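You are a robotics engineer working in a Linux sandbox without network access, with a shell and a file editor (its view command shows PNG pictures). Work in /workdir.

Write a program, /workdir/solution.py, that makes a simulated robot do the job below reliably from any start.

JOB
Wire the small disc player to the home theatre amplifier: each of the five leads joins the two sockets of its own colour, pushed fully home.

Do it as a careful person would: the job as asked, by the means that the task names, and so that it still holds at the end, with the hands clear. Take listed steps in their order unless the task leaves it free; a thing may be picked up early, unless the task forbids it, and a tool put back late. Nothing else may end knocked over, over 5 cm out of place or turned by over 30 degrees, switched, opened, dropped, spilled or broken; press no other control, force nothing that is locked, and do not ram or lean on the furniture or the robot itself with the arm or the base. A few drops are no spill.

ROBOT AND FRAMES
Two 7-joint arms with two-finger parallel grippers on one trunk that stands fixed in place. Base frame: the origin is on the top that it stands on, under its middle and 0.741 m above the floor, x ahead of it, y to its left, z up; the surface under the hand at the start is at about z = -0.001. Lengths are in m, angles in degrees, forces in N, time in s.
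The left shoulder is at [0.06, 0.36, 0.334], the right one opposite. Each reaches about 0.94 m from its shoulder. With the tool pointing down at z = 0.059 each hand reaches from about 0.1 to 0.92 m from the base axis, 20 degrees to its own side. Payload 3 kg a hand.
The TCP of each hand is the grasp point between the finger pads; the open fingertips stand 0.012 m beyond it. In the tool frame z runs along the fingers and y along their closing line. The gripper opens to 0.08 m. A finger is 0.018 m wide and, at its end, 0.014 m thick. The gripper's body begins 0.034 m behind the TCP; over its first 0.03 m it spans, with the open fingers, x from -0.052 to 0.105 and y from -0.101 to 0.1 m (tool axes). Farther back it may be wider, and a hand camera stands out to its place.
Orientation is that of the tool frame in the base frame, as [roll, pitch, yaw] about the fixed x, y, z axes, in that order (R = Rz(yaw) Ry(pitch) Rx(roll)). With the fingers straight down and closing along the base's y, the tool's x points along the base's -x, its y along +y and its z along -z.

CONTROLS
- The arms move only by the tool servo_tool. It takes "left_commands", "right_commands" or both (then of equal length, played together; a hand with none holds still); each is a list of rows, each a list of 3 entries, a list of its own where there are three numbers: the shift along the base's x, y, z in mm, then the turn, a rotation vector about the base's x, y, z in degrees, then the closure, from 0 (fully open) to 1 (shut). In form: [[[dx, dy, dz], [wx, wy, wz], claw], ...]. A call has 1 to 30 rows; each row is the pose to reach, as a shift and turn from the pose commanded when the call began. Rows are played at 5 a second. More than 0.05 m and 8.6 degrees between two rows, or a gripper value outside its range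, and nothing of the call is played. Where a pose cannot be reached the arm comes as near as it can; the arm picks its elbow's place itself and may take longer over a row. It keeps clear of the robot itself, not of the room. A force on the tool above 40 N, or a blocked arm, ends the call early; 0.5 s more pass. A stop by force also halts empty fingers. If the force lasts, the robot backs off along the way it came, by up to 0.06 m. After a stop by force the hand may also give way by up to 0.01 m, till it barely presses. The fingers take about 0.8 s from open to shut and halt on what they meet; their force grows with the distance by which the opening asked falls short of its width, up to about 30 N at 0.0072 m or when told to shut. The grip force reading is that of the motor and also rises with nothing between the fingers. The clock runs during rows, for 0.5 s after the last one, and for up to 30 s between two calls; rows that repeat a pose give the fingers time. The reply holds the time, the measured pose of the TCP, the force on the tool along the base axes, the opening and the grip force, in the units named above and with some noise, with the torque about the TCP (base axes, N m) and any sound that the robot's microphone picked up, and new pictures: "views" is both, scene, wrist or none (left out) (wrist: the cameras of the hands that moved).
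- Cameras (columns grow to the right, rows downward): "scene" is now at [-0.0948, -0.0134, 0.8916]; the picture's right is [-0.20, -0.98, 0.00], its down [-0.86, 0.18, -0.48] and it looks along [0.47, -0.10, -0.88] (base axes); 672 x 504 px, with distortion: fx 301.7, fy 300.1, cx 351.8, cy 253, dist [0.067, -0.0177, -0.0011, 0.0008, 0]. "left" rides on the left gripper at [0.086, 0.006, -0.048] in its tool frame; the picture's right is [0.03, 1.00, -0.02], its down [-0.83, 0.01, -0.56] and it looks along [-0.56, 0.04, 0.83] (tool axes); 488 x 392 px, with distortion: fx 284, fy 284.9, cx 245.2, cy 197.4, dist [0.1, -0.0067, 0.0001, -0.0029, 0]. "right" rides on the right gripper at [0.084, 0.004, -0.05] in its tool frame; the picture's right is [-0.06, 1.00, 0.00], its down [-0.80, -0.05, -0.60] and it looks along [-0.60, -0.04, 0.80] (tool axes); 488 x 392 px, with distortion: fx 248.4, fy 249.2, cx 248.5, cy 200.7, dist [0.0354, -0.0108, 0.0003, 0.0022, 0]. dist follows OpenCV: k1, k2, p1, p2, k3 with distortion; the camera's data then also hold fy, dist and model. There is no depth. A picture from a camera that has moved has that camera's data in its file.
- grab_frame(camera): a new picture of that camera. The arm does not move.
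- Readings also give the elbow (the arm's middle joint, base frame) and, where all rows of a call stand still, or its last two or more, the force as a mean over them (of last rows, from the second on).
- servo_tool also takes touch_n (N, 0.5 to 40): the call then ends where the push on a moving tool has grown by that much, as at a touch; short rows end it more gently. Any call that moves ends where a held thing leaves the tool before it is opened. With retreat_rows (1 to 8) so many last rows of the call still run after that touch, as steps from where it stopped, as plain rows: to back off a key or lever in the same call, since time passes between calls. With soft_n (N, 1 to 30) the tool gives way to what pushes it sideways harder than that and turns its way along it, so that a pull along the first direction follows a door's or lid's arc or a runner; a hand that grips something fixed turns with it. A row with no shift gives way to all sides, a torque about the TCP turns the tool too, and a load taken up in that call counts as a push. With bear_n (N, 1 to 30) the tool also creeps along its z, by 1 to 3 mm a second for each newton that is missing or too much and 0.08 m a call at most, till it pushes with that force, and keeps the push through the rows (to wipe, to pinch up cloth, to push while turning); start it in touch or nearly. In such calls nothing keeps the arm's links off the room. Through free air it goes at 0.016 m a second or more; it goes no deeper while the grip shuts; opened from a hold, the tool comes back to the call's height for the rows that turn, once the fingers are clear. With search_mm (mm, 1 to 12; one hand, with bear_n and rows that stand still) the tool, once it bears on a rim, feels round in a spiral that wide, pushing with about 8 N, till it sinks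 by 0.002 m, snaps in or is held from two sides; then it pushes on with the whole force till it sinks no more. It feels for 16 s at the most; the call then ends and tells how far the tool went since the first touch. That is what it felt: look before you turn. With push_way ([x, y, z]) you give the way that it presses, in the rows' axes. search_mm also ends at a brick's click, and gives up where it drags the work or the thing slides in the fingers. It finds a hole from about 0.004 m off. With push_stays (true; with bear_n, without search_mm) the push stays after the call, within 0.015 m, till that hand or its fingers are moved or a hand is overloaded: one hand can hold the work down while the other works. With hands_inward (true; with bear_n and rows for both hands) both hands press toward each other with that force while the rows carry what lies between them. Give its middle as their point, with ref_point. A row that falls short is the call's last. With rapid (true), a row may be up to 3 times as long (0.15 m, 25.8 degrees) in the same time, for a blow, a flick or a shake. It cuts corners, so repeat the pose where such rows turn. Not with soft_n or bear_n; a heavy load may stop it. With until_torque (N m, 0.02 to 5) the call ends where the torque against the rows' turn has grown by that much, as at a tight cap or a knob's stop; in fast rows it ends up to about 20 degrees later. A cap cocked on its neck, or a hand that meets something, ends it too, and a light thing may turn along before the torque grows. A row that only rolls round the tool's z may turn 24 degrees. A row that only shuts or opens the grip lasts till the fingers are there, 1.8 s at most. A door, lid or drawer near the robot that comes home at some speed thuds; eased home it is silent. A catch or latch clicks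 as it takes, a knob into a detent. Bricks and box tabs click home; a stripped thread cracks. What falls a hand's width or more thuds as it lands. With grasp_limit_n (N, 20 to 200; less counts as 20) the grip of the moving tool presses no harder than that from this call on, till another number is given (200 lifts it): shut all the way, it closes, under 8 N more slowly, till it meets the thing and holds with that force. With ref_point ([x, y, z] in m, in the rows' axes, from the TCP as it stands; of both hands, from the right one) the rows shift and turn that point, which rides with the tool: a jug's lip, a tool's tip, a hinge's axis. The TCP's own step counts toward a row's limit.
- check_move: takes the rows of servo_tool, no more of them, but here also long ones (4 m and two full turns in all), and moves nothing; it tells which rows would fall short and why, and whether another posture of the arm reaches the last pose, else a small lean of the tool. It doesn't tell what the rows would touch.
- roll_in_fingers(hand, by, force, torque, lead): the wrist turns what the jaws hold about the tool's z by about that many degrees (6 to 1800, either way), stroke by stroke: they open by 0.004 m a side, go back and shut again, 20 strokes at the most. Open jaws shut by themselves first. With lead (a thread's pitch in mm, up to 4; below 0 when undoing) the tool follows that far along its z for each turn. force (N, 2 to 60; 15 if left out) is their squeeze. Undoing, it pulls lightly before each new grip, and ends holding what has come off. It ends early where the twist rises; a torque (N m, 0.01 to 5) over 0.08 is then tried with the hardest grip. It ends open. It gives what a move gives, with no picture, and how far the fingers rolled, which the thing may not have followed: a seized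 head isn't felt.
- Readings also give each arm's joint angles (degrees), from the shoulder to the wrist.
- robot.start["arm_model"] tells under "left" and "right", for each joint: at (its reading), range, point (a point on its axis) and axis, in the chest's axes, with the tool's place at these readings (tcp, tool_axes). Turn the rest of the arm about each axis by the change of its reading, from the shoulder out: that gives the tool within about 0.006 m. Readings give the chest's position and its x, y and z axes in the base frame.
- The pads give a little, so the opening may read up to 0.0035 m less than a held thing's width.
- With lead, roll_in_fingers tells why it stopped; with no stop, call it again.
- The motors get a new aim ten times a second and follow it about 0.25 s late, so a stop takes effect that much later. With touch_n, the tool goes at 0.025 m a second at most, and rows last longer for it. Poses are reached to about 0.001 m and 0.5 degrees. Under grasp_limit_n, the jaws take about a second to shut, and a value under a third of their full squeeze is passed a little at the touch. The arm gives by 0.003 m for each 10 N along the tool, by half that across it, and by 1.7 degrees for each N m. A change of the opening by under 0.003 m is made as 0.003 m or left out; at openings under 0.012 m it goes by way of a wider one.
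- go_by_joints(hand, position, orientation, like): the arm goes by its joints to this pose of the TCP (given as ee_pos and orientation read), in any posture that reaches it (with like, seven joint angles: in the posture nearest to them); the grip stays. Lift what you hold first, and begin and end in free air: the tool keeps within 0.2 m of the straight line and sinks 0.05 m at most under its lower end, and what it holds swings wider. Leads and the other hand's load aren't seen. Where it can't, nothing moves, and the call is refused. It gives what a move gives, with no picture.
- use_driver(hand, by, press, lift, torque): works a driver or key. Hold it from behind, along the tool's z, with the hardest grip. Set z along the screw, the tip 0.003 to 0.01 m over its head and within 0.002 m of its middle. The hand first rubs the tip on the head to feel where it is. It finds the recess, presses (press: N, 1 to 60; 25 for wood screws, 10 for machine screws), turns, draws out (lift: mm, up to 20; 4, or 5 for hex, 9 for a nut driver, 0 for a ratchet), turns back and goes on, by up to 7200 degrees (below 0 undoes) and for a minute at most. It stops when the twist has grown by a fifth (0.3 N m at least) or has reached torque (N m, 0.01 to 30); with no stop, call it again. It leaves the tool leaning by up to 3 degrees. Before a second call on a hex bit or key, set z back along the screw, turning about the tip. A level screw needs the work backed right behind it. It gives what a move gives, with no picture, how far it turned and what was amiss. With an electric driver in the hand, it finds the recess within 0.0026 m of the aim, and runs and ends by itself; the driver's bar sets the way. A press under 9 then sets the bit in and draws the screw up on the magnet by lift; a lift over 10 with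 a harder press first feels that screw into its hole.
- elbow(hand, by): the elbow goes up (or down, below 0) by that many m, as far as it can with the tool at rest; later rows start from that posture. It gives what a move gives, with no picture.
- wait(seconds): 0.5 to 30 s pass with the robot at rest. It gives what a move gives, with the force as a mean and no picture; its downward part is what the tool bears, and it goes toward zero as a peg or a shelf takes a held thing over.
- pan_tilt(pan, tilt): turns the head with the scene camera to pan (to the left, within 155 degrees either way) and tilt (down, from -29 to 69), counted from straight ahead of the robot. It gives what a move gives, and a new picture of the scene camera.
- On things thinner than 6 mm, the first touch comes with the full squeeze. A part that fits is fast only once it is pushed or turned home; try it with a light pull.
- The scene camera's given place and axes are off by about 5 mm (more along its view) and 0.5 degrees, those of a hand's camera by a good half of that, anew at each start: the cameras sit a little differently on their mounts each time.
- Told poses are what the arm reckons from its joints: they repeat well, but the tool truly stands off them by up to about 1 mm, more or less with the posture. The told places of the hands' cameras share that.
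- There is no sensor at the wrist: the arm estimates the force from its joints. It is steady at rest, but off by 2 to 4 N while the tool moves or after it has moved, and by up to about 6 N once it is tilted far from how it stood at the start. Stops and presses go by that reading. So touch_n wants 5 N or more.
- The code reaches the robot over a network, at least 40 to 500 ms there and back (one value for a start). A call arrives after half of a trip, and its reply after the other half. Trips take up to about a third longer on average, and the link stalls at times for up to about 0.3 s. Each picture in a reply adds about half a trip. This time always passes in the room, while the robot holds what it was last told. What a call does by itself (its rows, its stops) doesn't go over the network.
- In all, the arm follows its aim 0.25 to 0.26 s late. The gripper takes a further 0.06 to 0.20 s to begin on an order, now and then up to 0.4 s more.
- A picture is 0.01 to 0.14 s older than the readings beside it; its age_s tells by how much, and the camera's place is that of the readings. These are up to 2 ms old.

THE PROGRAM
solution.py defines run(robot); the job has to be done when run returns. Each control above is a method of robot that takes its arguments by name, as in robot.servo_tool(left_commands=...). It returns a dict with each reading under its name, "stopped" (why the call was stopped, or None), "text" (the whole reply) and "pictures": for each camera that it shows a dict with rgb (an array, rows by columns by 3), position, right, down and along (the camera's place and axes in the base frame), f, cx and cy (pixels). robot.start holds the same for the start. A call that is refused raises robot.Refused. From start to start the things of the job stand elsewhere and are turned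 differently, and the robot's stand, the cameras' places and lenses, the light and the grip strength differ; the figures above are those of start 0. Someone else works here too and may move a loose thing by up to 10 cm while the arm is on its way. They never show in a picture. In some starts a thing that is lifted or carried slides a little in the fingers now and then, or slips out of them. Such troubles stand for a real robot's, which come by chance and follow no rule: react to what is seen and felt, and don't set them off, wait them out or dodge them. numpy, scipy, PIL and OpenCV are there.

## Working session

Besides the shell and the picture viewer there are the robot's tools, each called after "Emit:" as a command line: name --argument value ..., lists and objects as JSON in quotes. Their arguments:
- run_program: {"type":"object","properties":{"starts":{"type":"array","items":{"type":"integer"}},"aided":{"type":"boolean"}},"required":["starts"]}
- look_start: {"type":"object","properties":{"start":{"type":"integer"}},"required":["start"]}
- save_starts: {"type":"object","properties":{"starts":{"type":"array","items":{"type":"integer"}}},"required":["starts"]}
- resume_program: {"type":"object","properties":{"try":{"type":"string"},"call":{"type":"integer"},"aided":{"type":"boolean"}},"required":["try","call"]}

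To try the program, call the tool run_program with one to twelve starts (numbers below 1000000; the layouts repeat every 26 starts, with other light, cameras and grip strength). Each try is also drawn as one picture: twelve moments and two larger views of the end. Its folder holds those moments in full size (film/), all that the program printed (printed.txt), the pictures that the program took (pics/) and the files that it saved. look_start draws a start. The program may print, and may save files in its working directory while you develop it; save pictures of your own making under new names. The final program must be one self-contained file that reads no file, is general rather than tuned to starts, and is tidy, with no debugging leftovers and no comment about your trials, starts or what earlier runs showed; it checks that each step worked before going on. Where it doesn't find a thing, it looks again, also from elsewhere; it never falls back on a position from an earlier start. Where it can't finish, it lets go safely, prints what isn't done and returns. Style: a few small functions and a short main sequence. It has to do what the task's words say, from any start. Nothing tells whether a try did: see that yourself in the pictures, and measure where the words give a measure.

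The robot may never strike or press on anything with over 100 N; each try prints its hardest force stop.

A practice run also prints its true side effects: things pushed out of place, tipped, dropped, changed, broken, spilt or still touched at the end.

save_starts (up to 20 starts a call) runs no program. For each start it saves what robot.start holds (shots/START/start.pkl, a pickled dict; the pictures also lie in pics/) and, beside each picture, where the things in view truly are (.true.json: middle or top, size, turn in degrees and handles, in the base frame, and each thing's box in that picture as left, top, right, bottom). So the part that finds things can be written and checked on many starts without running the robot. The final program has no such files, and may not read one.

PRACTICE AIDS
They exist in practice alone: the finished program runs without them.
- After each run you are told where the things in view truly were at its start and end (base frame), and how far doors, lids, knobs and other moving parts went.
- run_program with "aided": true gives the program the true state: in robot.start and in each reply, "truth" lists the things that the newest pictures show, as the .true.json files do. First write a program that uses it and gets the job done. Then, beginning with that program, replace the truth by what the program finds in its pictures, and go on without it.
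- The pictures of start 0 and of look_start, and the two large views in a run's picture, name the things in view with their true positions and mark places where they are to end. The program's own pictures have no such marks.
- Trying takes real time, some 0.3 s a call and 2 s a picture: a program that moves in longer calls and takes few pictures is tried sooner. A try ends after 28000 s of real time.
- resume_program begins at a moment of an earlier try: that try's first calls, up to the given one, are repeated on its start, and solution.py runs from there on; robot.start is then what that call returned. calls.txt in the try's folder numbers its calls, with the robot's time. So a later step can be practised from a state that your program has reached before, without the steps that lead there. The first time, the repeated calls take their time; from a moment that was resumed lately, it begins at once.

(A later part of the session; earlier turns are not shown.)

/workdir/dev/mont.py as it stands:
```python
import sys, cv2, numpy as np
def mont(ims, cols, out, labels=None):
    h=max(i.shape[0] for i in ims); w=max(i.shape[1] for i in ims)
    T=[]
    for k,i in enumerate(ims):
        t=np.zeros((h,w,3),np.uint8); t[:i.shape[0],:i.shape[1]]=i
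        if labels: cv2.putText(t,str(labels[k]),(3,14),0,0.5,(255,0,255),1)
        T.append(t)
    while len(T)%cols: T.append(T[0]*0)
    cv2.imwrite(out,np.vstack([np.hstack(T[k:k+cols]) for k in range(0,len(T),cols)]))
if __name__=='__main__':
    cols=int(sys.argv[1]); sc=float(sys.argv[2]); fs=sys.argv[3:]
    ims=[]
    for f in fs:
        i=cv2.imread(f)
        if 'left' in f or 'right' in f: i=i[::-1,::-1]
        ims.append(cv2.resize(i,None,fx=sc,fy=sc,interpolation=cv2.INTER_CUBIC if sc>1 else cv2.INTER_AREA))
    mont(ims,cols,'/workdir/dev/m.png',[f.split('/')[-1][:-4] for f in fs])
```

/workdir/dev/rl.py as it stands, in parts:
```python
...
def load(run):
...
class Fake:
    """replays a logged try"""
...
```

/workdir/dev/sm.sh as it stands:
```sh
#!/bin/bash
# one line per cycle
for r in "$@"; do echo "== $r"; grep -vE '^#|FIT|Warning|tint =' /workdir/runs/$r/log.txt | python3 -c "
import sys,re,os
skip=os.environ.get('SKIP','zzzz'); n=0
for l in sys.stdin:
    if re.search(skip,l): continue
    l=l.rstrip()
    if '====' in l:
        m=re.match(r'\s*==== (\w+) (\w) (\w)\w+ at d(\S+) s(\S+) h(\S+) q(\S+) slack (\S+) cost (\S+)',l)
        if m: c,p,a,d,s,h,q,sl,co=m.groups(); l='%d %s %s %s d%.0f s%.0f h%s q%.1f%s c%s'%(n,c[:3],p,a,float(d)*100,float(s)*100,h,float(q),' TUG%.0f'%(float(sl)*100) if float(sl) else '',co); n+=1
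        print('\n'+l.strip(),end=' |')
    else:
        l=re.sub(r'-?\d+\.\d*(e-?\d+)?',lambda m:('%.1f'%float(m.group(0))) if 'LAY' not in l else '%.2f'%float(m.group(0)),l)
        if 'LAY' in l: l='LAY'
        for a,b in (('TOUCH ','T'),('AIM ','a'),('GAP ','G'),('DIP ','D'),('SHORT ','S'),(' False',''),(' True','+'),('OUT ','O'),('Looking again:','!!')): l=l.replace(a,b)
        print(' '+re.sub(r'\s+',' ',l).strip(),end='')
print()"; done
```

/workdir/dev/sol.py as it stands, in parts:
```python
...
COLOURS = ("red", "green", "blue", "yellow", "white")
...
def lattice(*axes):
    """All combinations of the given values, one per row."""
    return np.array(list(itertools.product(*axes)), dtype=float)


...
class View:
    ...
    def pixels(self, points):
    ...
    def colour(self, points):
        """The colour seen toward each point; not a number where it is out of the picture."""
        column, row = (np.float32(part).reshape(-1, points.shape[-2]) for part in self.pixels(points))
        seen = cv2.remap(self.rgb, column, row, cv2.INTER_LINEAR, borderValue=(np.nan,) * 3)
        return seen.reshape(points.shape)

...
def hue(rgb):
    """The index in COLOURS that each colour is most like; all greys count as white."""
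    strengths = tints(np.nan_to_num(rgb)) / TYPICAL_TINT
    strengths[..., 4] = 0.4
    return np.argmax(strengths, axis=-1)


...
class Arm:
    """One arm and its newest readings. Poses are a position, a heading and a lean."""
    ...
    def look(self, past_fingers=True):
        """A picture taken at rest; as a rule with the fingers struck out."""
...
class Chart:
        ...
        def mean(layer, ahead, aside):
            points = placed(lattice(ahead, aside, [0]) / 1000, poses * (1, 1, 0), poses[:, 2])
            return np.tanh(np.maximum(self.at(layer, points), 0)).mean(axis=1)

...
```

View /workdir/dev/m.png

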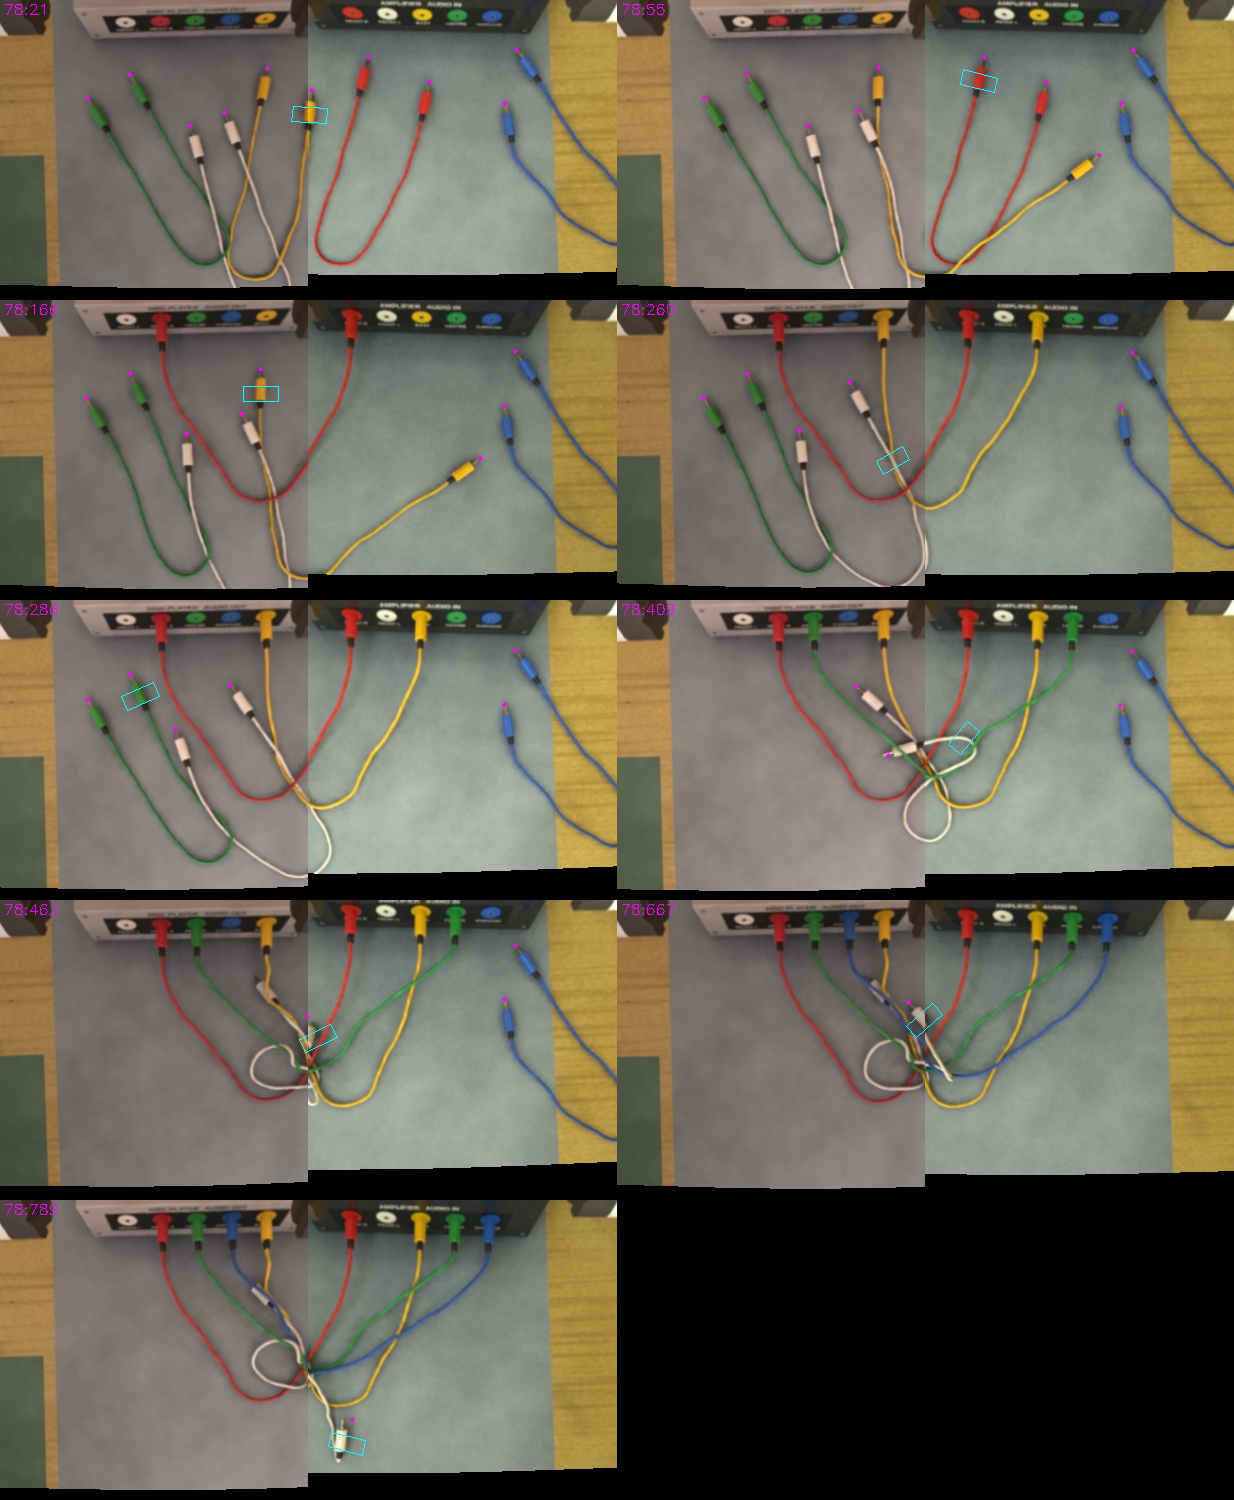

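```bash
cd /workdir/dev && python3 pl.py 1.2 031_start34@0,7,8,9,10,12,16,18,19,20
```

```text
(no output)
```

View /workdir/dev/m.png

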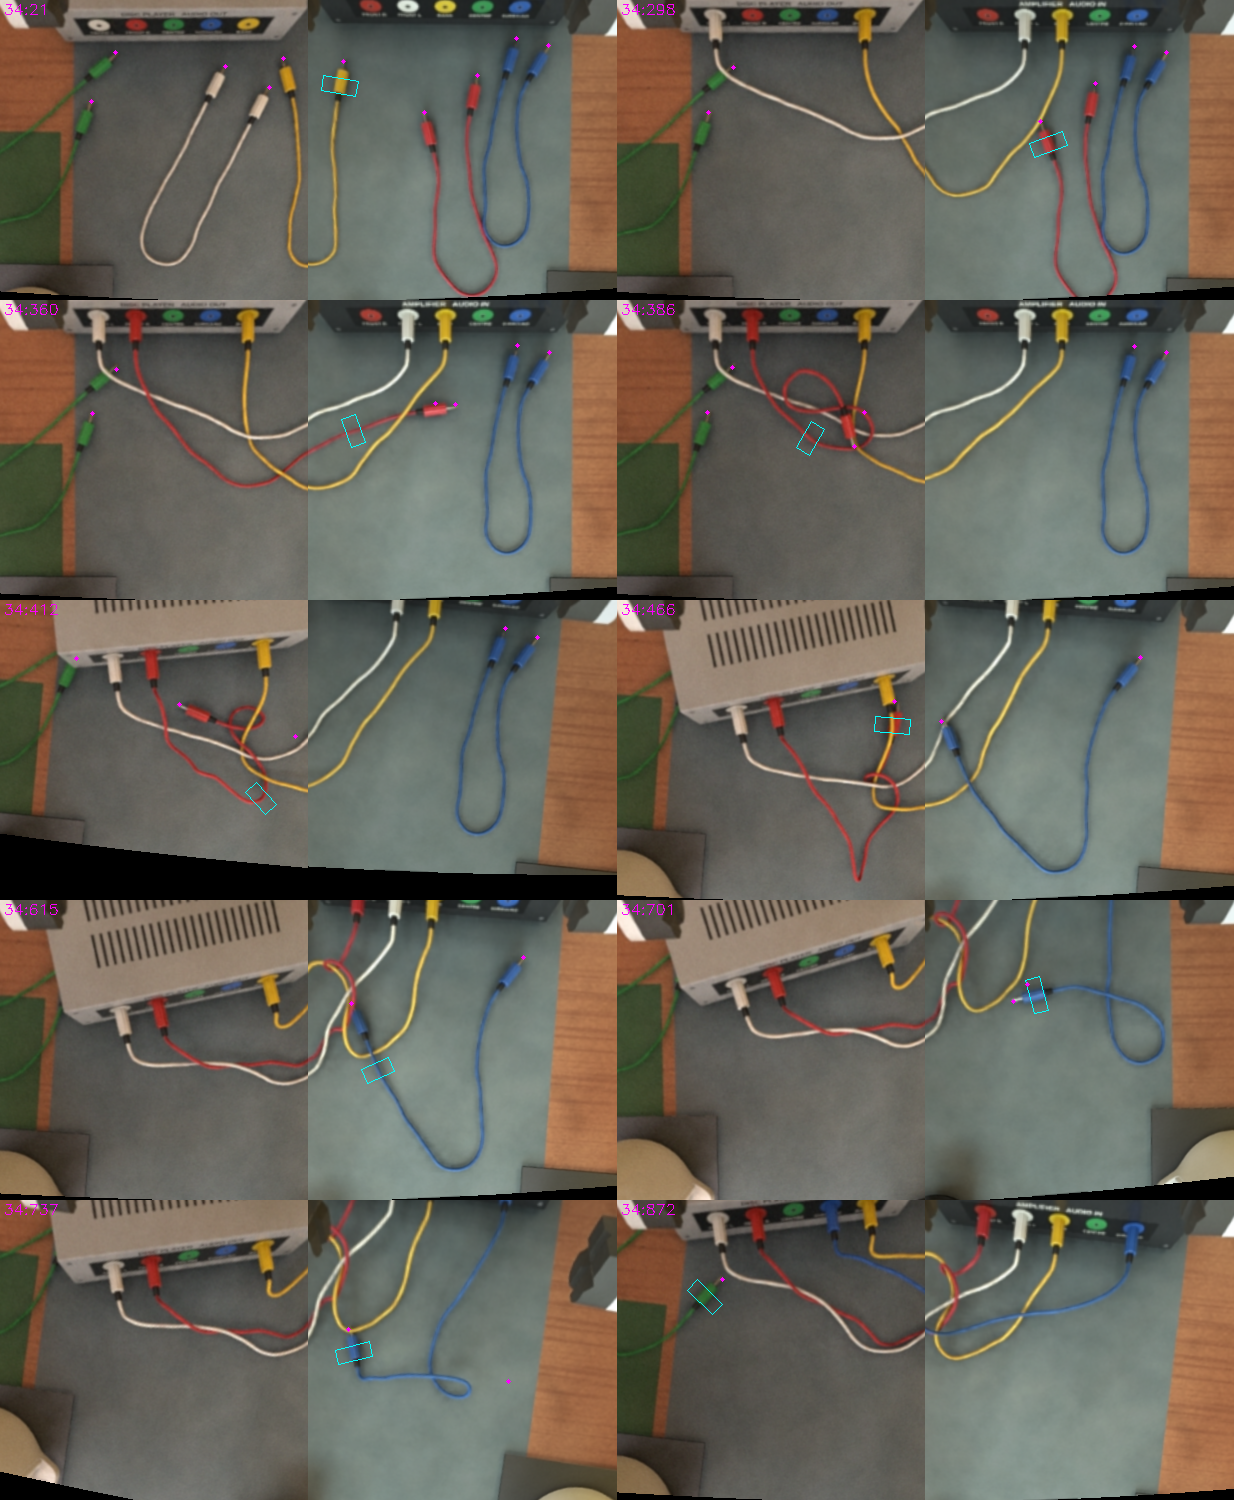

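```bash
cd /workdir/dev && awk '/^#361 |^#362 /,/^#411 /' ../runs/031_start34/log.txt | grep -vE 'FIT|grab_frame|look' | cut -c1-150; ./sm.sh 031_start27 031_start29 031_start30 031_start32 031_start33 031_start38 | sed -E 's/ q[0-9.]+//g' | cut -c1-200
```

```text
#362 pick_up/take_arm/park/swing go_by r t575.3 p[0.5366, -0.1282, 0.5838] o[179.6, 74.8, -154.3] F[-1.9, 0.0, -2.8] g0.0796  
#363 pick_up servo l t576.9 p[0.3403, 0.191, 0.2578] o[-179.9, -25.0, 179.8] F[-1.1, -1.4, -1.7] g0.0114  
#364 pick_up/swing go_by l t578.9 p[0.3323, -0.0228, 0.1223] o[180.0, -0.1, 110.3] F[-1.3, -2.6, -1.2] g0.0114  
   AIM 1.0247206001918567
#367 pick_up/reach servo l t581.6 p[0.3336, -0.022, 0.0876] o[-179.9, 0.0, 110.0] F[0.6, -0.3, 0.6] g0.0114  
#368 pick_up/reach servo l t584.8 p[0.3326, -0.0238, 0.0249] o[-179.9, -0.1, 110.4] F[-1.5, -0.3, 1.0] g0.0114  
#369 pick_up/press servo l t589.3 p[0.3333, -0.0238, 0.0096] o[-180.0, -0.1, 110.4] F[-0.2, -0.4, 0.2] g0.0114  stopped in row 18 (left hand): the for
   TOUCH 0.02084577570896605
#370 pick_up servo l t590.4 p[0.3333, -0.0238, 0.0096] o[-180.0, -0.1, 110.4] F[-0.4, -0.3, -0.2] g0.0018  
   GAP 1.8
#371 pick_up/reach servo l t591.9 p[0.3329, -0.0229, 0.0381] o[-180.0, 0.0, 110.4] F[-0.7, -0.8, -0.7] g0.0018  
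   LAY [ 0.2346  0.0293 -0.0024] -79.87625
#374 lay_down/<genexpr> servo l t598.1 p[0.3331, -0.0225, 0.1122] o[-179.9, -0.1, 110.4] F[-0.3, 0.1, -2.3] g0.0018  
#375 lay_down/<genexpr> servo l t602.4 p[0.2456, -0.0304, 0.1128] o[179.7, 0.3, 100.0] F[0.4, -0.6, -2.2] g0.0018  
#376 lay_down/<genexpr> servo l t607.5 p[0.2345, 0.029, 0.0221] o[-179.8, 0.3, 100.1] F[1.8, -0.4, -2.6] g0.0018  
#377 lay_down/press servo l t610.6 p[0.2343, 0.0281, 0.0097] o[-179.8, 0.2, 100.0] F[0.5, 0.6, 0.9] g0.0018  
#378 let_go servo l t611.8 p[0.2345, 0.0283, 0.0098] o[-179.8, -0.3, 100.0] F[1.0, -1.4, -1.1] g0.013  
#379 let_go servo l t613.8 p[0.2318, 0.0407, 0.1227] o[-179.8, -0.1, 100.0] F[0.2, -0.2, -2.2] g0.013  
#380 let_go servo l t615.3 p[0.2319, 0.0405, 0.1224] o[-179.8, -0.1, 100.0] F[-0.1, -0.1, -2.0] g0.0798  
#381 survey/raise_hands/swing go_by l t617.4 p[0.3391, 0.1899, 0.2579] o[179.9, -24.8, -179.7] F[-1.9, 0.7, -0.9] g0.0798 thud 
#382 survey/raise_hands/swing go_by r t620.3 p[0.3391, -0.1306, 0.2575] o[-179.8, -25.1, 180.0] F[-1.8, 0.4, 1.9] g0.0796  
  ==== red A right at d0.110 s0.093 h-162 q1.07 slack 0.182 cost 4.1
#388 pick_up/take_arm/park/swing go_by l t627.2 p[0.5628, 0.1919, 0.5835] o[180.0, 74.8, 161.3] F[-1.2, -0.4, 0.8] g0.0798  
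#389 pick_up servo r t628.8 p[0.3401, -0.1305, 0.2574] o[-179.8, -25.1, -179.9] F[-0.9, -0.1, 1.2] g0.0117  
#390 pick_up/swing go_by r t630.9 p[0.3226, 0.1674, 0.1229] o[-179.9, -0.2, -120.1] F[0.5, -2.3, 0.5] g0.0117  
   AIM -1.1680239094441789
#393 pick_up/reach servo r t633.3 p[0.3235, 0.1662, 0.0866] o[179.9, -0.1, -120.1] F[-0.8, -0.2, 1.7] g0.0117  
#394 pick_up/reach servo r t636.5 p[0.3237, 0.1668, 0.025] o[179.9, 0.0, -120.1] F[-1.0, -1.2, 4.2] g0.0117  
#395 pick_up/press servo r t641.2 p[0.3234, 0.1671, 0.009] o[179.9, 0.0, -120.1] F[-1.1, -0.7, 2.0] g0.0117  stopped in row 20 (right hand): the force
   TOUCH -0.5791542242910338
#396 pick_up servo r t642.3 p[0.3233, 0.1671, 0.0091] o[-179.7, 0.3, -120.1] F[-1.7, -0.7, 1.5] g0.0023  
   GAP 2.3
#397 pick_up/reach servo r t643.9 p[0.324, 0.1657, 0.0376] o[179.9, 0.0, -119.6] F[0.3, -0.6, 0.2] g0.0023  
   LAY [ 0.264   0.1193 -0.0024] 80.18125
#400 lay_down/<genexpr> servo r t650.2 p[0.3246, 0.1661, 0.1118] o[179.9, 0.0, -119.7] F[1.8, 2.3, -5.2] g0.0023  
#401 lay_down/<genexpr> servo r t655.0 p[0.2785, 0.1937, 0.194] o[-179.9, -0.9, -99.9] F[4.5, -2.2, -7.9] g0.0023  
#402 lay_down/<genexpr> servo r t663.4 p[0.2618, 0.1217, 0.0264] o[-179.9, 0.8, -99.9] F[-2.2, -0.1, 2.4] g0.0023  
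#403 lay_down/press servo r t666.5 p[0.2619, 0.1215, 0.0144] o[-179.9, 0.8, -99.8] F[-1.3, 1.3, 3.6] g0.0023  
#404 let_go servo r t667.6 p[0.2619, 0.1216, 0.0146] o[-179.9, 0.8, -99.8] F[-1.7, 1.0, 3.4] g0.0133  
#405 let_go servo r t669.6 p[0.2595, 0.1095, 0.1216] o[-179.9, 0.8, -99.9] F[-1.4, 0.2, -0.4] g0.0133  
#406 let_go servo r t671.1 p[0.2598, 0.1098, 0.1223] o[-179.9, 0.8, -99.8] F[-1.5, -0.6, 0.5] g0.0801  
#407 survey/raise_hands/swing go_by r t673.1 p[0.3397, -0.1303, 0.2579] o[179.8, -24.8, -179.9] F[-2.9, -0.4, -0.1] g0.0801  
#408 survey/raise_hands/swing go_by l t676.0 p[0.3389, 0.1899, 0.2573] o[-179.9, -25.2, -179.9] F[-1.0, 0.5, -0.5] g0.0798  
== 031_start27

0 yel A l d5 s-3 h-3 c0.6 | O1.7 T0.2 G10.2 D0.0 S9.0 S9.8 O-0.0
1 yel P l d4 s3 h-10 TUG4 c2.6 | a1.0 T0.0 G1.8 LAY
2 yel P l d10 s6 h19 c0.6 | O1.5 T0.0 G10.1 D0.0 S4.2 S5.3 O0.3
3 whi P r d11 s13 h12 c0.7 | O3.0 T0.0 G10.2 D-0.5 S3.4 S5.4 O1.2
4 whi A l d12 s-4 h-29 TUG4 c2.8 | a-0.8 T0.1 G2.2 LAY
5 whi A l d14 s8 h-44 c0.8 | O2.8 T0.0 G10.2 D1.0 S9.6 S10.6 D1.5 S13.4 S13.4 D1.0 S12.7 S12.7 D1.0 S10.3 S10.3 D2.0 S14.2 S14.2 D2.0 S14.0 S14.0 D1.5 S14.0 S14.0 D1.0 S14.2 S14.2 LAY !! the white plu
6 whi A l d9 s-4 h-23 c0.5 | !! the white plug is not where it was seen.
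7 whi A l d11 s-4 h-34 TUG7 c4.4 | a-1.4 T0.0 G2.4 LAY
8 whi A l d16 s5 h-21 c0.8 | O2.8 T-0.2 G10.1 D2.0 S10.1 S10.1 D2.0 S12.8 S12.8 D2.0 S13.7 S13.7 D1.5 S9.2 S10.0 O0.3
9 red P r d16 s-5 h32 c0.7 | O2.8 T0.2 G10.2 D0.5 S3.1 S3.3 O0.5
10 red A l d5 s-13 h-64 TUG22 c4.9 | a2.4 T-0.2 G2.2 LAY
11 red A l d10 s-7 h-58 TUG18 c4.7 | a5.8 T-0.1 G0.0 !! the red lead is not alone in the fingers.
12 red A l d10 s-7 h-58 TUG20 c5.4 | a5.4 T0.0 G0.0 !! the red lead is not alone in the fingers.
13 red A l d10 s-7 h-60 c5.5 | O1.0 T3.1 !! something lies beside the red lead.
14 red A r d10 s-7 h-58 TUG22 c7.7 | REFUSED go_by_joints it found no way there; nothing moved a6.4 T2.9 G2.6 LAY
15 red A l d18 s6 h-118 c5.6 | O2.0 T2.3 G9.9 D-3.0 S8.2 S9.8 O0.5
16 blu P l d10 s-26 h28 c0.8 | O1.5 T-2.2 G10.2 D0.5 S5.5 S6.7 O0.8
17 blu A l d4 s-23 h-50 TUG12 c4.4 | a0.2 T3.2 G1.8 LAY TAUT
18 blu A l d10 s-21 h-55 c0.6 | O-0.3 T-0.2 G10.2 D0.5 S8.4 S8.4 O0.3
19 gre A r d8 s22 h4 TUG4 c2.8 | a0.5 T0.1 G2.2 LAY
20 gre A l d17 s-18 h-50 c0.6 | O0.7 T0.1 G10.2 D1.0 S5.8 S5.8 O0.3
21 gre P r d11 s16 h52 TUG15 c3.4 | a-2.4 T-0.1 G2.2 LAY
22 gre P r d20 s7 h71 TUG4 c3.1 | a-2.9 T0.0 G1.8 LAY
23 gre P r d21 s13 h85 c0.7 | O0.5 T-0.1 G10.2 D-4.5 LAY !! the green plug sits askew in the fingers.
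24 gre P r d26 s10 h80 c0.7 | O0.7 T0.0 G10.2 D1.0 S5.7 S6.5 O-0.3
==== inspect | O0.8 O-0.0 O0.8 O0.5 O0.8 O0.3 O0.5 O0.8 O0.8 O0.8 All ten plugs are home.
== 031_start29

0 yel A r d7 s-4 h23 c0.7 | O3.3 T-0.1 G10.4 D-0.5 S9.1 S9.2 O1.5
1 yel P r d9 s1 h23 c0.9 | O2.5 T-0.2 G10.4 D-0.5 S6.8 S7.0 O2.0 BOOT 5.7 O1.7
2 whi P r d6 s14 h-2 c0.7 | O3.3 T0.0 G10.4 D0.0 S8.8 S8.9 O6.8 BOOT s 5.8 O1.2
3 whi A l d7 s8 h-6 TUG4 c3.0 | a0.0 T-0.6 G2.5 LAY
4 whi A r d8 s13 h2 c0.7 | O3.3 T0.0 G10.6 D-0.5 S5.4 S5.8 O1.2
5 red P l d5 s-14 h-11 TUG6 c3.0 | a-1.5 T-1.1 G2.5 LAY TAUT
6 red P l d14 s-16 h-120 c0.9 | O2.3 T-1.2 G10.4 !! the left hand did not get where it was sent.
7 blu P r d7 s-27 h-18 c0.6 | O1.3 T1.5 G10.4 DNone LAY !! the blue plug sits askew in the fingers.
8 blu P r d8 s11 h22 c0.7 | O2.3 T-0.2 G10.4 D0.0 S5.3 S4.7 O2.3 BOOT p 6.0 O1.0
9 blu A l d11 s-22 h-67 TUG22 c4.3 | a-1.4 T-1.0 G2.5 LAY
10 blu A l d32 s16 h-169 TUG7 c3.2 | a0.7 T-0.8 G2.5 LAY
11 blu A r d16 s-20 h-87 c0.8 | O0.3 T0.0 G10.7 D3.5 S11.3 S11.3 D4.0 S9.8 S12.5 D4.5 S16.0 S16.0 D5.0 S15.9 S15.9 D4.0 S15.6 S15.6 D4.5 S15.3 S15.3 D4.0 S7.2 S6.0 O0.3
12 gre P r d14 s23 h72 c0.7 | O1.5 T0.2 G10.4 D-5.0 LAY !! the green plug sits askew in the fingers.
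13 red P l d12 s-15 h-107 TUG23 c6.0 | a-1.8 T2.3 G1.6 LAY TAUT
14 red P l d7 s-11 h22 TUG11 c5.1 | a1.0 T-1.2 G2.5 LAY
15 red A r d15 s-23 h-29 c0.7 | O1.0 T-0.1 G10.4 D1.5 S6.1 S6.1 O2.5 BOOT 6.0 O1.0
16 red P l d10 s-16 h-27 TUG11 c3.7 | a0.0 T-1.0 G2.4 LAY
17 red P r d21 s-24 h-143 c0.9 | O0.7 T-0.4 G10.7 D7.5 S4.8 S4.8 O1.2
18 gre A l d9 s20 h64 TUG14 c4.9 | a-0.6 T-0.3 G2.1 LAY
19 gre A r d17 s-21 h-46 c0.9 | O3.8 T0.3 G10.4 D0.5 S5.5 S5.5 O2.3 BOOT p 5.8 O1.0
20 gre P r d17 s0 h74 TUG19 c4.1 | a0.9 T0.0 G2.4 LAY
21 gre P r d14 s-11 h77 TUG13 c4.0 | a0.2 T-0.1 G2.5 LAY
22 gre P r d16 s-32 h-88 c0.6 | O3.3 T0.2 G10.6 D-0.5 S6.4 S6.4 O1.2
==== inspect | O2.0 O1.5 O2.0 O1.7 O1.7 O1.5 O1.5 O1.7 O2.0 O1.5 All ten plugs are home.
== 031_start30

0 yel P r d15 s-0 h15 c1.0 | O1.3 T1.0 G9.9 D-1.5 S1.8 S1.7 O0.8
1 yel A r d9 s-9 h-26 c0.7 | O2.5 T-0.3 G9.9 D0.0 S2.9 S3.7 O-0.3
2 red P r d7 s-2 h5 c0.6 | O2.3 T0.0 G9.9 D0.0 S6.1 S6.5 O4.8 BOOT s 5.4 O-0.0
3 red A l d6 s-12 h-49 TUG11 c9.0 | a3.3 T3.1 G0.0 !! the red lead is not alone in the fingers.
4 red A r d5 s-14 h-45 TUG5 c9.6 | a0.9 T3.5 G0.0 !! the red lead is not alone in the fingers.
5 red A r d4 s-14 h-45 TUG7 c5.1 | a1.2 T3.5 G0.0 !! the red lead is not alone in the fingers.
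6 red A r d4 s-13 h-49 TUG8 c5.2 | a1.2 T3.1 G0.0 !! the red lead is not alone in the fingers.
7 red A l d5 s-11 h-46 TUG12 c6.0 | a2.2 T-0.1 G2.1 LAY
8 red A l d16 s-7 h-54 TUG11 c5.7 | a2.9 T-0.1 G1.5 LAY
9 red A r d10 s-2 h-35 c0.7 | O1.5 T-0.1 G9.9 D0.5 S5.9 S7.4 O-0.0
10 whi A r d13 s7 h-21 c0.8 | O2.3 T-0.2 G9.9 D0.0 S7.4 S7.4 O5.5 BOOT s 5.7 O-0.0
11 whi P l d11 s14 h42 TUG22 c4.4 | a-0.6 T0.2 G2.1 !! the fingers took another cable than the white one.
12 whi P l d11 s13 h48 TUG18 c5.1 | a-2.7 T3.5 G0.0 !! the white lead is not alone in the fingers.
13 whi P l d11 s13 h42 TUG23 c5.4 | a-1.7 T0.0 G2.1 !! the fingers took another cable than the white one.
14 whi P l d11 s13 h42 TUG24 c6.1 | a-2.3 T0.2 G2.1 !! the fingers took another cable than the white one.
15 whi P l d12 s12 h42 TUG26 c7.6 | a-2.9 T3.4 G0.0 !! the white lead is not alone in the fingers.
16 whi P l d13 s12 h39 TUG18 c6.7 | a-0.8 T0.0 G2.1 !! the fingers took another cable than the white one.
17 whi P l d13 s12 h42 TUG14 c7.3 | a-2.2 T0.2 G2.1 !! the fingers took another cable than the white one.
18 whi P r d12 s13 h29 c5.7 | O1.3 T3.1 !! something lies beside the white lead.
19 whi P l d14 s13 h45 TUG27 c9.6 | a-1.9 T3.2 G0.0 !! the white lead is not alone in the fingers.
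20 whi P r d12 s14 h32 c10.7 | O1.3 T3.4 !! something lies beside the white lead.
21 whi P r d12 s14 h32 TUG4 c13.7 | a-2.1 T0.2 G2.1 LAY
22 whi P r d16 s16 h56 c0.8 | O2.3 T0.3 G9.9 D-0.5 S5.9 S6.0 O0.3
23 blu P r d8 s-19 h7 c0.5 | O0.3 T-0.1 G9.9 D-5.0 LAY !! the blue plug sits askew in the fingers.
24 blu P r d13 s18 h38 c0.6 | O1.5 T0.0 G9.9 D0.0 S6.0 S6.3 O0.5
25 blu A r d11 s-17 h-58 c0.6 | O-0.0 T0.1 G9.9 D0.5 S5.9 S6.3 O0.5
26 gre A r d14 s24 h33 c0.5 | O2.8 T0.0 G9.9 D0.5 S5.2 S4.8 O-0.0
27 gre P l d16 s15 h73 TUG23 c4.4 | a-1.4 T-0.4 G2.1 LAY
28 gre P l d22 s-9 h174 c0.8 | O1.3 T-0.2 G9.9 D2.0 S4.3 S4.8 O0.5
==== inspect | O0.5 O1.0 O0.8 O0.8 O0.5 O0.8 O0.5 O0.5 O0.5 O0.3 All ten plugs are home.
== 031_start32

0 yel A r d9 s-6 h7 c0.6 | O2.8 T0.7 G10.7 D0.0 S10.9 S10.9 D1.0 S13.4 S13.4 D0.5 S15.6 S15.6 D-0.5 S15.3 S15.3 D0.0 S15.6 S15.6 D0.5 S15.7 S15.7 D-0.5 S7.7 S7.5 O1.0
1 yel P r d3 s2 h0 TUG6 c2.8 | a0.4 T0.1 G2.3 LAY
2 yel P r d16 s1 h47 c0.6 | O1.7 T-0.1 G10.7 D0.5 S7.8 S8.0 O2.5 BOOT 5.9 O1.5
3 whi A r d14 s7 h-21 c0.8 | O3.8 T0.3 G10.7 D1.0 S11.9 S11.9 D0.5 S11.5 S11.5 D2.0 S15.5 S15.5 D1.0 S15.0 S15.0 D1.5 S15.9 S15.9 D2.0 S16.0 S16.0 D1.0 S7.7 S7.7 O1.0
4 whi P r d15 s14 h49 c0.7 | O2.8 T-0.2 G10.7 D0.5 S6.0 S5.2 O4.2 BOOT s 5.7 O1.5
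5 blu P l d7 s-20 h-30 c0.6 | O2.0 T-0.2 G10.7 D2.0 S8.3 S8.6 O1.7 BOOT p 5.9 O1.5
6 blu A l d15 s-25 h-65 c0.7 | O3.0 T0.1 G10.5 D-0.5 S6.2 S7.1 O1.7 BOOT p 5.9 O1.5
7 red P l d6 s-12 h29 TUG11 c3.4 | a1.6 T0.0 G2.3 LAY
8 red P r d16 s15 h51 c0.7 | O2.8 T0.2 G10.7 D1.0 S7.4 S8.5 O2.3 BOOT p 5.9 O1.0
9 red A l d15 s-10 h-72 TUG14 c3.7 | a1.3 T-0.2 G2.3 LAY
10 red A l d16 s-9 h-82 TUG11 c4.0 | a1.8 T-0.2 G2.3 LAY
11 red A l d19 s-6 h-78 TUG7 c4.2 | a0.4 T-0.2 G2.1 LAY
12 red A l d23 s-6 h-104 c0.6 | O2.5 T-0.1 G10.5 D1.5 S8.1 S8.1 O1.7 BOOT p 6.1 O0.8
13 gre A r d9 s24 h20 c0.7 | O2.8 T0.1 G10.7 D0.0 S10.5 S10.5 D-0.5 S16.2 S16.2 D0.0 S7.0 S6.5 O3.0 BOOT p 5.9 O2.0
14 gre P r d15 s13 h72 TUG16 c3.8 | a-0.7 T-0.1 G2.3 LAY
15 gre P l d9 s-20 h-21 TUG7 c3.5 | a0.7 T-0.3 G2.9 LAY TAUT
16 gre P l d9 s-20 h-20 TUG9 c4.5 | a0.2 T1.9 G3.2 LAY TAUT
17 gre P l d9 s-20 h-2 TUG16 c4.9 | a1.7 T-0.3 G2.9 LAY
18 gre P l d16 s-20 h-123 c0.7 | ONone T-0.3 G10.5 D-1.0 S5.4 S5.5 O1.2
==== inspect | O2.3 O1.7 O2.3 O2.0 O2.0 O1.2 O2.3 O2.8 O2.3 O1.7 All ten plugs are home.
== 031_start33

0 yel A r d10 s-3 h26 c0.7 | O2.0 T0.3 G10.6 D-3.0 S4.9 S4.5 O2.0 BOOT p 5.8 O0.8
1 yel P r d12 s2 h27 c0.6 | O1.7 T-0.2 G10.6 D0.5 S5.4 S5.2 O2.0 BOOT p 5.5 O1.2
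2 whi A l d9 s8 h-3 c0.6 | O2.3 T-0.6 G10.6 D0.0 S10.1 S10.1 D-5.0 LAY !! the white plug sits askew in the fingers.
3 whi P r d8 s14 h40 c0.6 | O3.5 T1.0 G10.3 D-0.5 S3.4 S6.3 O1.5
4 whi A l d9 s-5 h-34 c0.6 | O2.0 T-1.1 G10.6 D1.0 S9.7 S10.0 O1.0
5 gre A r d14 s19 h37 c0.7 | O3.0 T1.2 G10.3 D-1.0 S8.0 S8.6 O1.2
6 gre P r d16 s18 h80 c0.6 | O1.7 T-0.1 G10.6 D0.0 S10.5 S10.5 D0.0 S12.5 S12.5 D-0.5 S12.6 S12.6 D0.0 S9.3 S9.4 O1.5
7 blu P l d8 s-21 h1 c0.7 | O1.5 T-1.0 G10.6 D1.5 S7.5 S7.5 O1.5
8 blu A l d11 s-18 h-53 c0.7 | O1.0 T0.0 G10.6 D0.5 S7.4 S7.4 O1.5
9 red P l d7 s-11 h-19 TUG20 c4.0 | a0.0 T0.1 G2.4 LAY
10 red P r d14 s13 h23 TUG4 c3.2 | a-1.1 T1.0 G2.4 LAY
11 red P r d18 s18 h46 c0.6 | O2.0 T0.9 G10.3 D0.0 S5.3 S5.3 O1.0
12 red A l d20 s-3 h-120 TUG11 c3.3 | a-0.1 T-0.7 G2.9 LAY TAUT
13 red A l d18 s1 h-111 TUG19 c4.7 | a-0.6 T-0.9 G2.4 LAY TAUT
14 red A l d18 s2 h-99 TUG10 c4.6 | a0.7 T-0.9 G2.6 LAY TAUT
15 red A r d20 s1 h-126 TUG24 c5.5 | a-2.2 T0.0 G2.2 LAY
16 red A r d25 s4 h-163 c0.6 | O2.0 T-0.3 G10.3 D1.0 S5.3 S5.3 O1.5
==== inspect | O1.2 O1.5 O1.5 O1.5 O1.2 O1.5 O1.2 O1.5 O1.2 O1.2 All ten plugs are home.
== 031_start38

0 yel A l d6 s-3 h-10 c0.6 | O2.3 T0.6 G9.9 D-0.5 S2.9 S3.3 O-0.0
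1 yel P r d6 s1 h36 TUG7 c3.0 | a1.0 T-0.2 G2.0 LAY
2 yel P r d22 s6 h110 c0.6 | O0.5 T-0.6 G9.9 D0.5 S11.3 S11.3 D0.5 S7.8 S8.3 O2.0 BOOT s 5.3 O-0.3
3 red P r d11 s-5 h31 c0.8 | O1.7 T0.0 G9.9 D0.0 S9.4 S9.1 O5.2 BOOT s 5.3 O-0.0
4 red A l d5 s-14 h-40 TUG12 c3.6 | a2.6 T0.7 G2.3 !! the fingers took another cable than the red one.
5 red A l d6 s-12 h-47 TUG8 c9.1 | a1.9 T3.9 G0.0 !! the red lead is not alone in the fingers.
6 red A l d4 s-14 h-53 TUG10 c9.7 | a2.1 T3.9 G0.0 !! the red lead is not alone in the fingers.
7 red A l d4 s-14 h-53 TUG12 c10.4 | a1.3 T3.8 G0.0 !! the red lead is not alone in the fingers.
8 red A l d4 s-14 h-55 TUG6 c11.0 | a0.6 T3.4 G2.3 LAY
9 red A r d13 s42 h43 TUG10 c5.9 | !! the red cable is not where it was seen.
10 red A l d-1 s4 h-11 TUG27 c7.7 | a1.4 T0.5 G2.0 !! the fingers took another cable than the red one.
11 red A r d-1 s-1 h-14 TUG14 c7.0 | !! the red cable is not where it was seen.
12 red A r d-1 s-0 h-11 TUG16 c7.7 | !! the red cable is not where it was seen.
13 red A l d-0 s0 h-8 TUG20 c8.4 | a13.4 T3.7 G0.0 !! the red lead is not alone in the fingers.
14 red A r d-1 s-0 h1 TUG16 c8.7 | a18.0 T0.3 G0.0 !! the red lead is not alone in the fingers.
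15 red A l d-1 s1 h13 TUG20 c9.4 | a8.4 T0.4 G0.0 !! the red lead is not alone in the fingers.
16 red A l d2 s4 h39 TUG21 c10.2 | a1.5 T0.4 G2.0 LAY
17 red A l d3 s2 h5 TUG4 c9.2 | a1.0 T0.5 G2.0 LAY
18 red A l d11 s-3 h2 c0.6 | O2.3 T0.6 G9.9 D-2.5 S8.0 S9.8 O0.5
19 whi A r d17 s8 h-13 TUG4 c3.0 | a-0.3 T-0.3 G1.3 LAY
20 whi A r d24 s9 h10 c0.7 | O2.0 T-0.4 G9.9 D-0.5 S7.1 S7.0 O0.3
21 whi P r d16 s17 h67 c0.7 | O3.8 T-0.1 G9.9 D-1.0 S5.5 S5.5 O-0.3
22 gre A r d14 s21 h9 c0.8 | O0.5 T0.0 G9.9 D-0.5 S6.4 S6.2 O-0.0
23 gre P r d10 s19 h63 c5.7 | O0.3 T5.5 !! something lies beside the green lead.
24 gre P r d11 s18 h63 TUG4 c8.7 | a-0.6 T3.5 G1.3 LAY
25 gre P r d24 s10 h87 c0.7 | O1.5 T0.0 G9.9 D0.0 S6.0 S6.0 O-0.3
26 blu P l d3 s-22 h-11 TUG9 c3.0 | a0.0 T0.6 G1.7 LAY
27 blu P l d14 s-17 h-25 c0.5 | O-0.3 T0.5 G9.9 D0.0 S4.9 S4.9 O0.5
28 blu A l d9 s-22 h-64 TUG8 c3.3 | a0.5 T2.9 G0.0 !! the blue lead is not alone in the fingers.
29 blu A l d9 s-22 h-70 TUG8 c9.1 | a0.9 T3.2 G0.0 !! the blue lead is not alone in the fingers.
30 blu A l d7 s-21 h-57 TUG11 c9.8 | a2.5 T4.9 G0.0 !! the blue lead is not alone in the fingers.
31 blu A l d7 s-21 h-62 TUG13 c10.5 | a1.3 T3.2 G2.6 LAY
32 blu A l d13 s-21 h-64 c0.6 | O-0.5 T-0.1 G9.9 D-0.5 S8.4 S8.4 O1.2
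==== inspect | O0.5 O-0.0 O0.3 O-0.0 O0.3 O0.5 O0.5 O1.2 O0.8 O0.8 All ten plugs are home.
```

```bash
cd /workdir/dev && cat > t19.py <<'EOF'
# held-cable colour checks over runs
import sys,glob,rl,numpy as np,cv2
from sol import *
from mont import mont
ims=[];lab=[]
for run in sys.argv[1:]:
    L=rl.load(run); rob=rl.Fake(L); arms={h:Arm(rob,h) for h in('left','right')}
    cols=[l.split()[1] for l in open(f'../runs/{run}/log.txt') if '====' in l and 'inspect' not in l]; n=-1
    for k,(name,kw,r,st) in enumerate(L):
        if name=='note': n+=1; N=st; seen=0
        if name=='grab_frame' and 'pick_up' in st:
            seen+=1
            if seen==2:
                a=arms[kw['camera']]; rob.k=k-2; v=a.look(past_fingers=False)
                held = a.position + a.rotation.apply(lattice([0.012, 0.013, 0.014], [-0.0007, 0, 0.0007], [0.01]))
                c=np.median(v.colour(held),axis=0); h=COLOURS[hue(c)]
                if h!=cols[n]:
                    im=np.ascontiguousarray(v.rgb.astype(np.uint8)[:,:,::-1]); x,y=[int(np.mean(p)) for p in v.pixels(held)]
                    crop=cv2.resize(im[y-70:y+50,x-50:x+50],None,fx=2,fy=2); cv2.circle(crop,(100,140),5,(255,0,255),1)
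                    ims.append(np.ascontiguousarray(crop[::-1,::-1])); lab.append(f'{run[9:]}:{k} {cols[n]} {h}'); print(lab[-1],c.round())
mont(ims,7,'m.png',lab)
EOF
python3 t19.py 024_start13 031_start78 031_start30 031_start34 031_start38
```

```text
13:368 red yellow [100.  76.   8.]
78:570 blue white [141. 112.  86.]
30:423 white yellow [114.  96.  57.]
30:488 white yellow [106.  90.  53.]
30:522 white yellow [119. 100.  57.]
30:587 white yellow [91. 76. 42.]
30:621 white yellow [93. 78. 46.]
34:425 red white [72. 65. 54.]
38:241 red yellow [137. 108.   8.]
38:378 red white [75. 75. 61.]
```

View /workdir/dev/m.png

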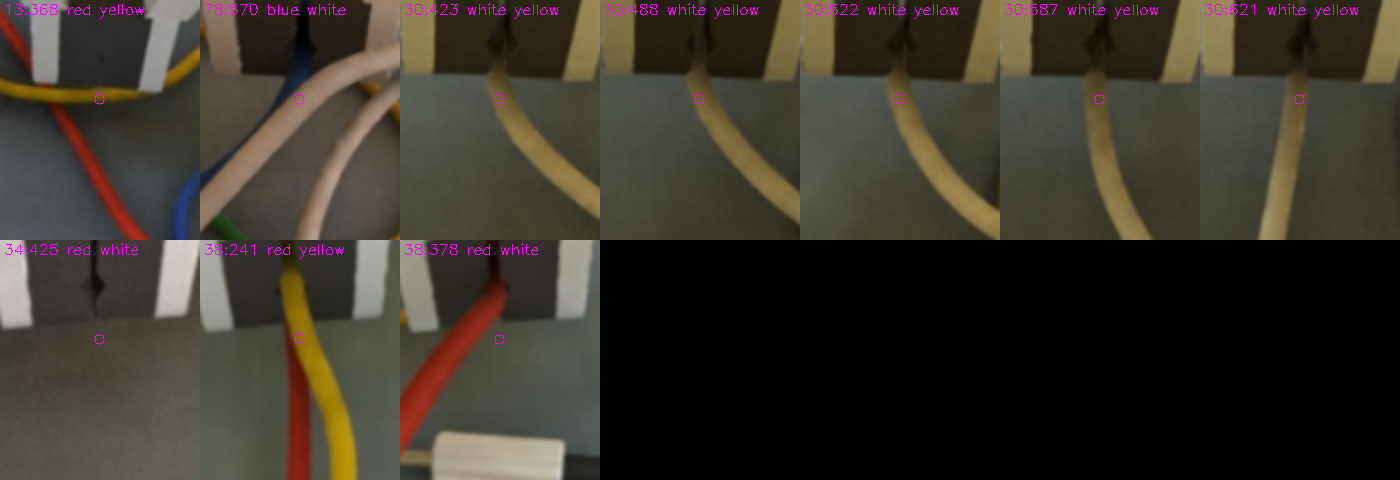

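```bash
cd /workdir/dev && for r in 78 27 29 30 33 34; do grep -B1 -E 'DIP (-[3-9]|None|[4-9])' ../runs/031_start$r/log.txt | grep -vE '^--' | paste - - | sed "s/^/$r /" ; done; echo; for r in 78 27 29 32 33; do echo $r; grep -B2 TAUT ../runs/031_start$r/log.txt | grep -vE '^--|TAUT' | cut -c1-260 | sed -E 's/lay_down.<genexpr> servo//; s/the force on the tool changed.*/FORCE/'; done; grep -E 'stopped' ../runs/031_start*/log.txt | grep -v 'changed by as much' | cut -c1-330
```

```text
78 #38 grab_frame left	   DIP -5.0 q123
78 #772 grab_frame right	   DIP -7.5 q118
27 #606 grab_frame left	   DIP -3.0 q78
27 #892 grab_frame right	   DIP -4.5 q79
29 #310 grab_frame right	   DIP None q23
29 #470 grab_frame right	   DIP 4.0 q89
29 #483 grab_frame right	   DIP 4.5 q90
29 #494 grab_frame right	   DIP 5.0 q85
29 #505 grab_frame right	   DIP 4.0 q95
29 #516 grab_frame right	   DIP 4.5 q96
29 #527 grab_frame right	   DIP 4.0 q95
29 #573 grab_frame right	   DIP -5.0 q76
29 #749 grab_frame right	   DIP 7.5 q107
30 #769 grab_frame right	   DIP -5.0 q73
33 #38 grab_frame right	   DIP -3.0 q135
33 #172 grab_frame left	   DIP -5.0 q126
34 #187 grab_frame left	   DIP 6.5 q131
34 #542 grab_frame left	   DIP -3.0 q80

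78
   LAY [ 0.2268 -0.0896 -0.0007] -43.165625
#274  r t420.5 p[0.3401, 0.0041, 0.0963] o[-179.9, 0.2, -154.4] F[3.3, 0.7, -1.6] g0.0027  stopped in row 2 (right hand): FORCE
#423  r t635.7 p[0.3632, -0.0853, 0.1139] o[180.0, 0.4, -132.8] F[0.2, -2.4, 0.0] g0.0023  
#424  r t644.2 p[0.2964, 0.0715, 0.1791] o[-179.8, 0.0, -108.4] F[2.3, -2.6, -1.1] g0.0023  stopped in row 6 (right hand): FORCE
   LAY [ 0.2981  0.1169 -0.001 ] 76.8
#450  r t696.3 p[0.3877, -0.0058, 0.0902] o[-179.9, 0.1, -138.2] F[3.4, 0.6, -2.8] g0.0035  stopped in row 2 (right hand): FORCE
27
#684  l t991.9 p[0.3447, -0.1179, 0.1073] o[180.0, 0.3, 151.4] F[-2.1, -1.2, 1.0] g0.0014  
#685  l t995.3 p[0.2717, -0.1334, 0.1078] o[179.8, 0.0, 91.4] F[-1.2, 0.0, 1.2] g0.0  stopped in row 9 (left hand): the held thing left the tool; the commanded pose is now the measured one
29
#259  l t354.9 p[0.4343, -0.2645, 0.1078] o[-180.0, 0.0, -174.0] F[0.6, 1.2, -1.9] g0.0025  
#260  l t362.0 p[0.3037, -0.1862, 0.1194] o[180.0, -0.4, 61.4] F[0.7, -0.4, -1.4] g0.0025  stopped in row 19 (left hand): FORCE
#605  l t901.5 p[0.4025, -0.3681, 0.1868] o[180.0, 0.0, 140.8] F[-2.1, 0.6, 0.3] g0.0015  
#606  l t904.8 p[0.3853, -0.354, 0.1192] o[179.9, -0.2, 138.8] F[-1.6, 2.2, 0.8] g0.0  stopped in row 2 (left hand): the held thing left the tool; the commanded pose is now the measured one
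32
   LAY [ 0.2704 -0.1825  0.0005] -58.059374999999996
#850  l t1155.1 p[0.316, -0.1528, 0.0711] o[179.9, 0.0, 166.8] F[4.7, 2.8, 0.8] g0.0029  stopped in row 2 (left hand): FORCE
   LAY [ 0.2395 -0.168   0.0005] -38.159375
#876  l t1195.6 p[0.2947, -0.1517, 0.0766] o[-179.9, 0.0, 177.3] F[2.2, 1.9, -0.4] g0.0032  stopped in row 2 (left hand): FORCE
33
#590  l t837.0 p[0.3318, 0.0322, 0.1072] o[-179.9, 0.1, 80.3] F[2.2, 1.7, -2.4] g0.0029  
#591  l t839.2 p[0.3092, 0.0168, 0.1081] o[179.8, 0.1, 84.8] F[1.4, 0.8, -2.4] g0.0029  stopped in row 2 (left hand): FORCE
#617  l t886.2 p[0.3296, 0.1099, 0.1078] o[-179.9, -0.1, 97.6] F[0.9, 0.8, -2.0] g0.0024  
#618  l t892.4 p[0.3275, -0.0185, 0.1076] o[179.6, -0.4, 117.3] F[3.6, 3.9, -2.1] g0.0024  stopped in row 5 (left hand): FORCE
#644  l t941.8 p[0.314, 0.0294, 0.1075] o[-179.9, 0.2, 85.7] F[2.9, 2.2, -4.0] g0.0026  
#645  l t943.1 p[0.3101, 0.0241, 0.1075] o[-179.9, 0.0, 86.5] F[-1.2, -0.2, -0.8] g0.0026  stopped in row 1 (left hand): FORCE
../runs/031_start27/log.txt:#685 lay_down/<genexpr> servo l t995.3 p[0.2717, -0.1334, 0.1078] o[179.8, 0.0, 91.4] F[-1.2, 0.0, 1.2] g0.0  stopped in row 9 (left hand): the held thing left the tool; the commanded pose is now the measured one
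../runs/031_start29/log.txt:#284 insert/reach servo l t409.0 p[0.4253, -0.3005, 0.0847] o[179.7, 14.3, 93.0] F[-1.1, 0.4, -0.2] g0.0  stopped in row 5 (left hand): the held thing left the tool; the commanded pose is now the measured one
../runs/031_start29/log.txt:#606 lay_down/<genexpr> servo l t904.8 p[0.3853, -0.354, 0.1192] o[179.9, -0.2, 138.8] F[-1.6, 2.2, 0.8] g0.0  stopped in row 2 (left hand): the held thing left the tool; the commanded pose is now the measured one
../runs/031_start32/log.txt:#646 pick_up/press servo l t861.6 p[0.2595, 0.0271, 0.0123] o[180.0, 0.0, 110.2] F[-0.6, 2.0, 1.4] g0.0124  stopped in row 19 (left hand): the force on the tool passed its limit at 40 N (the readings are from after the stop); the commanded pose is now the me
```

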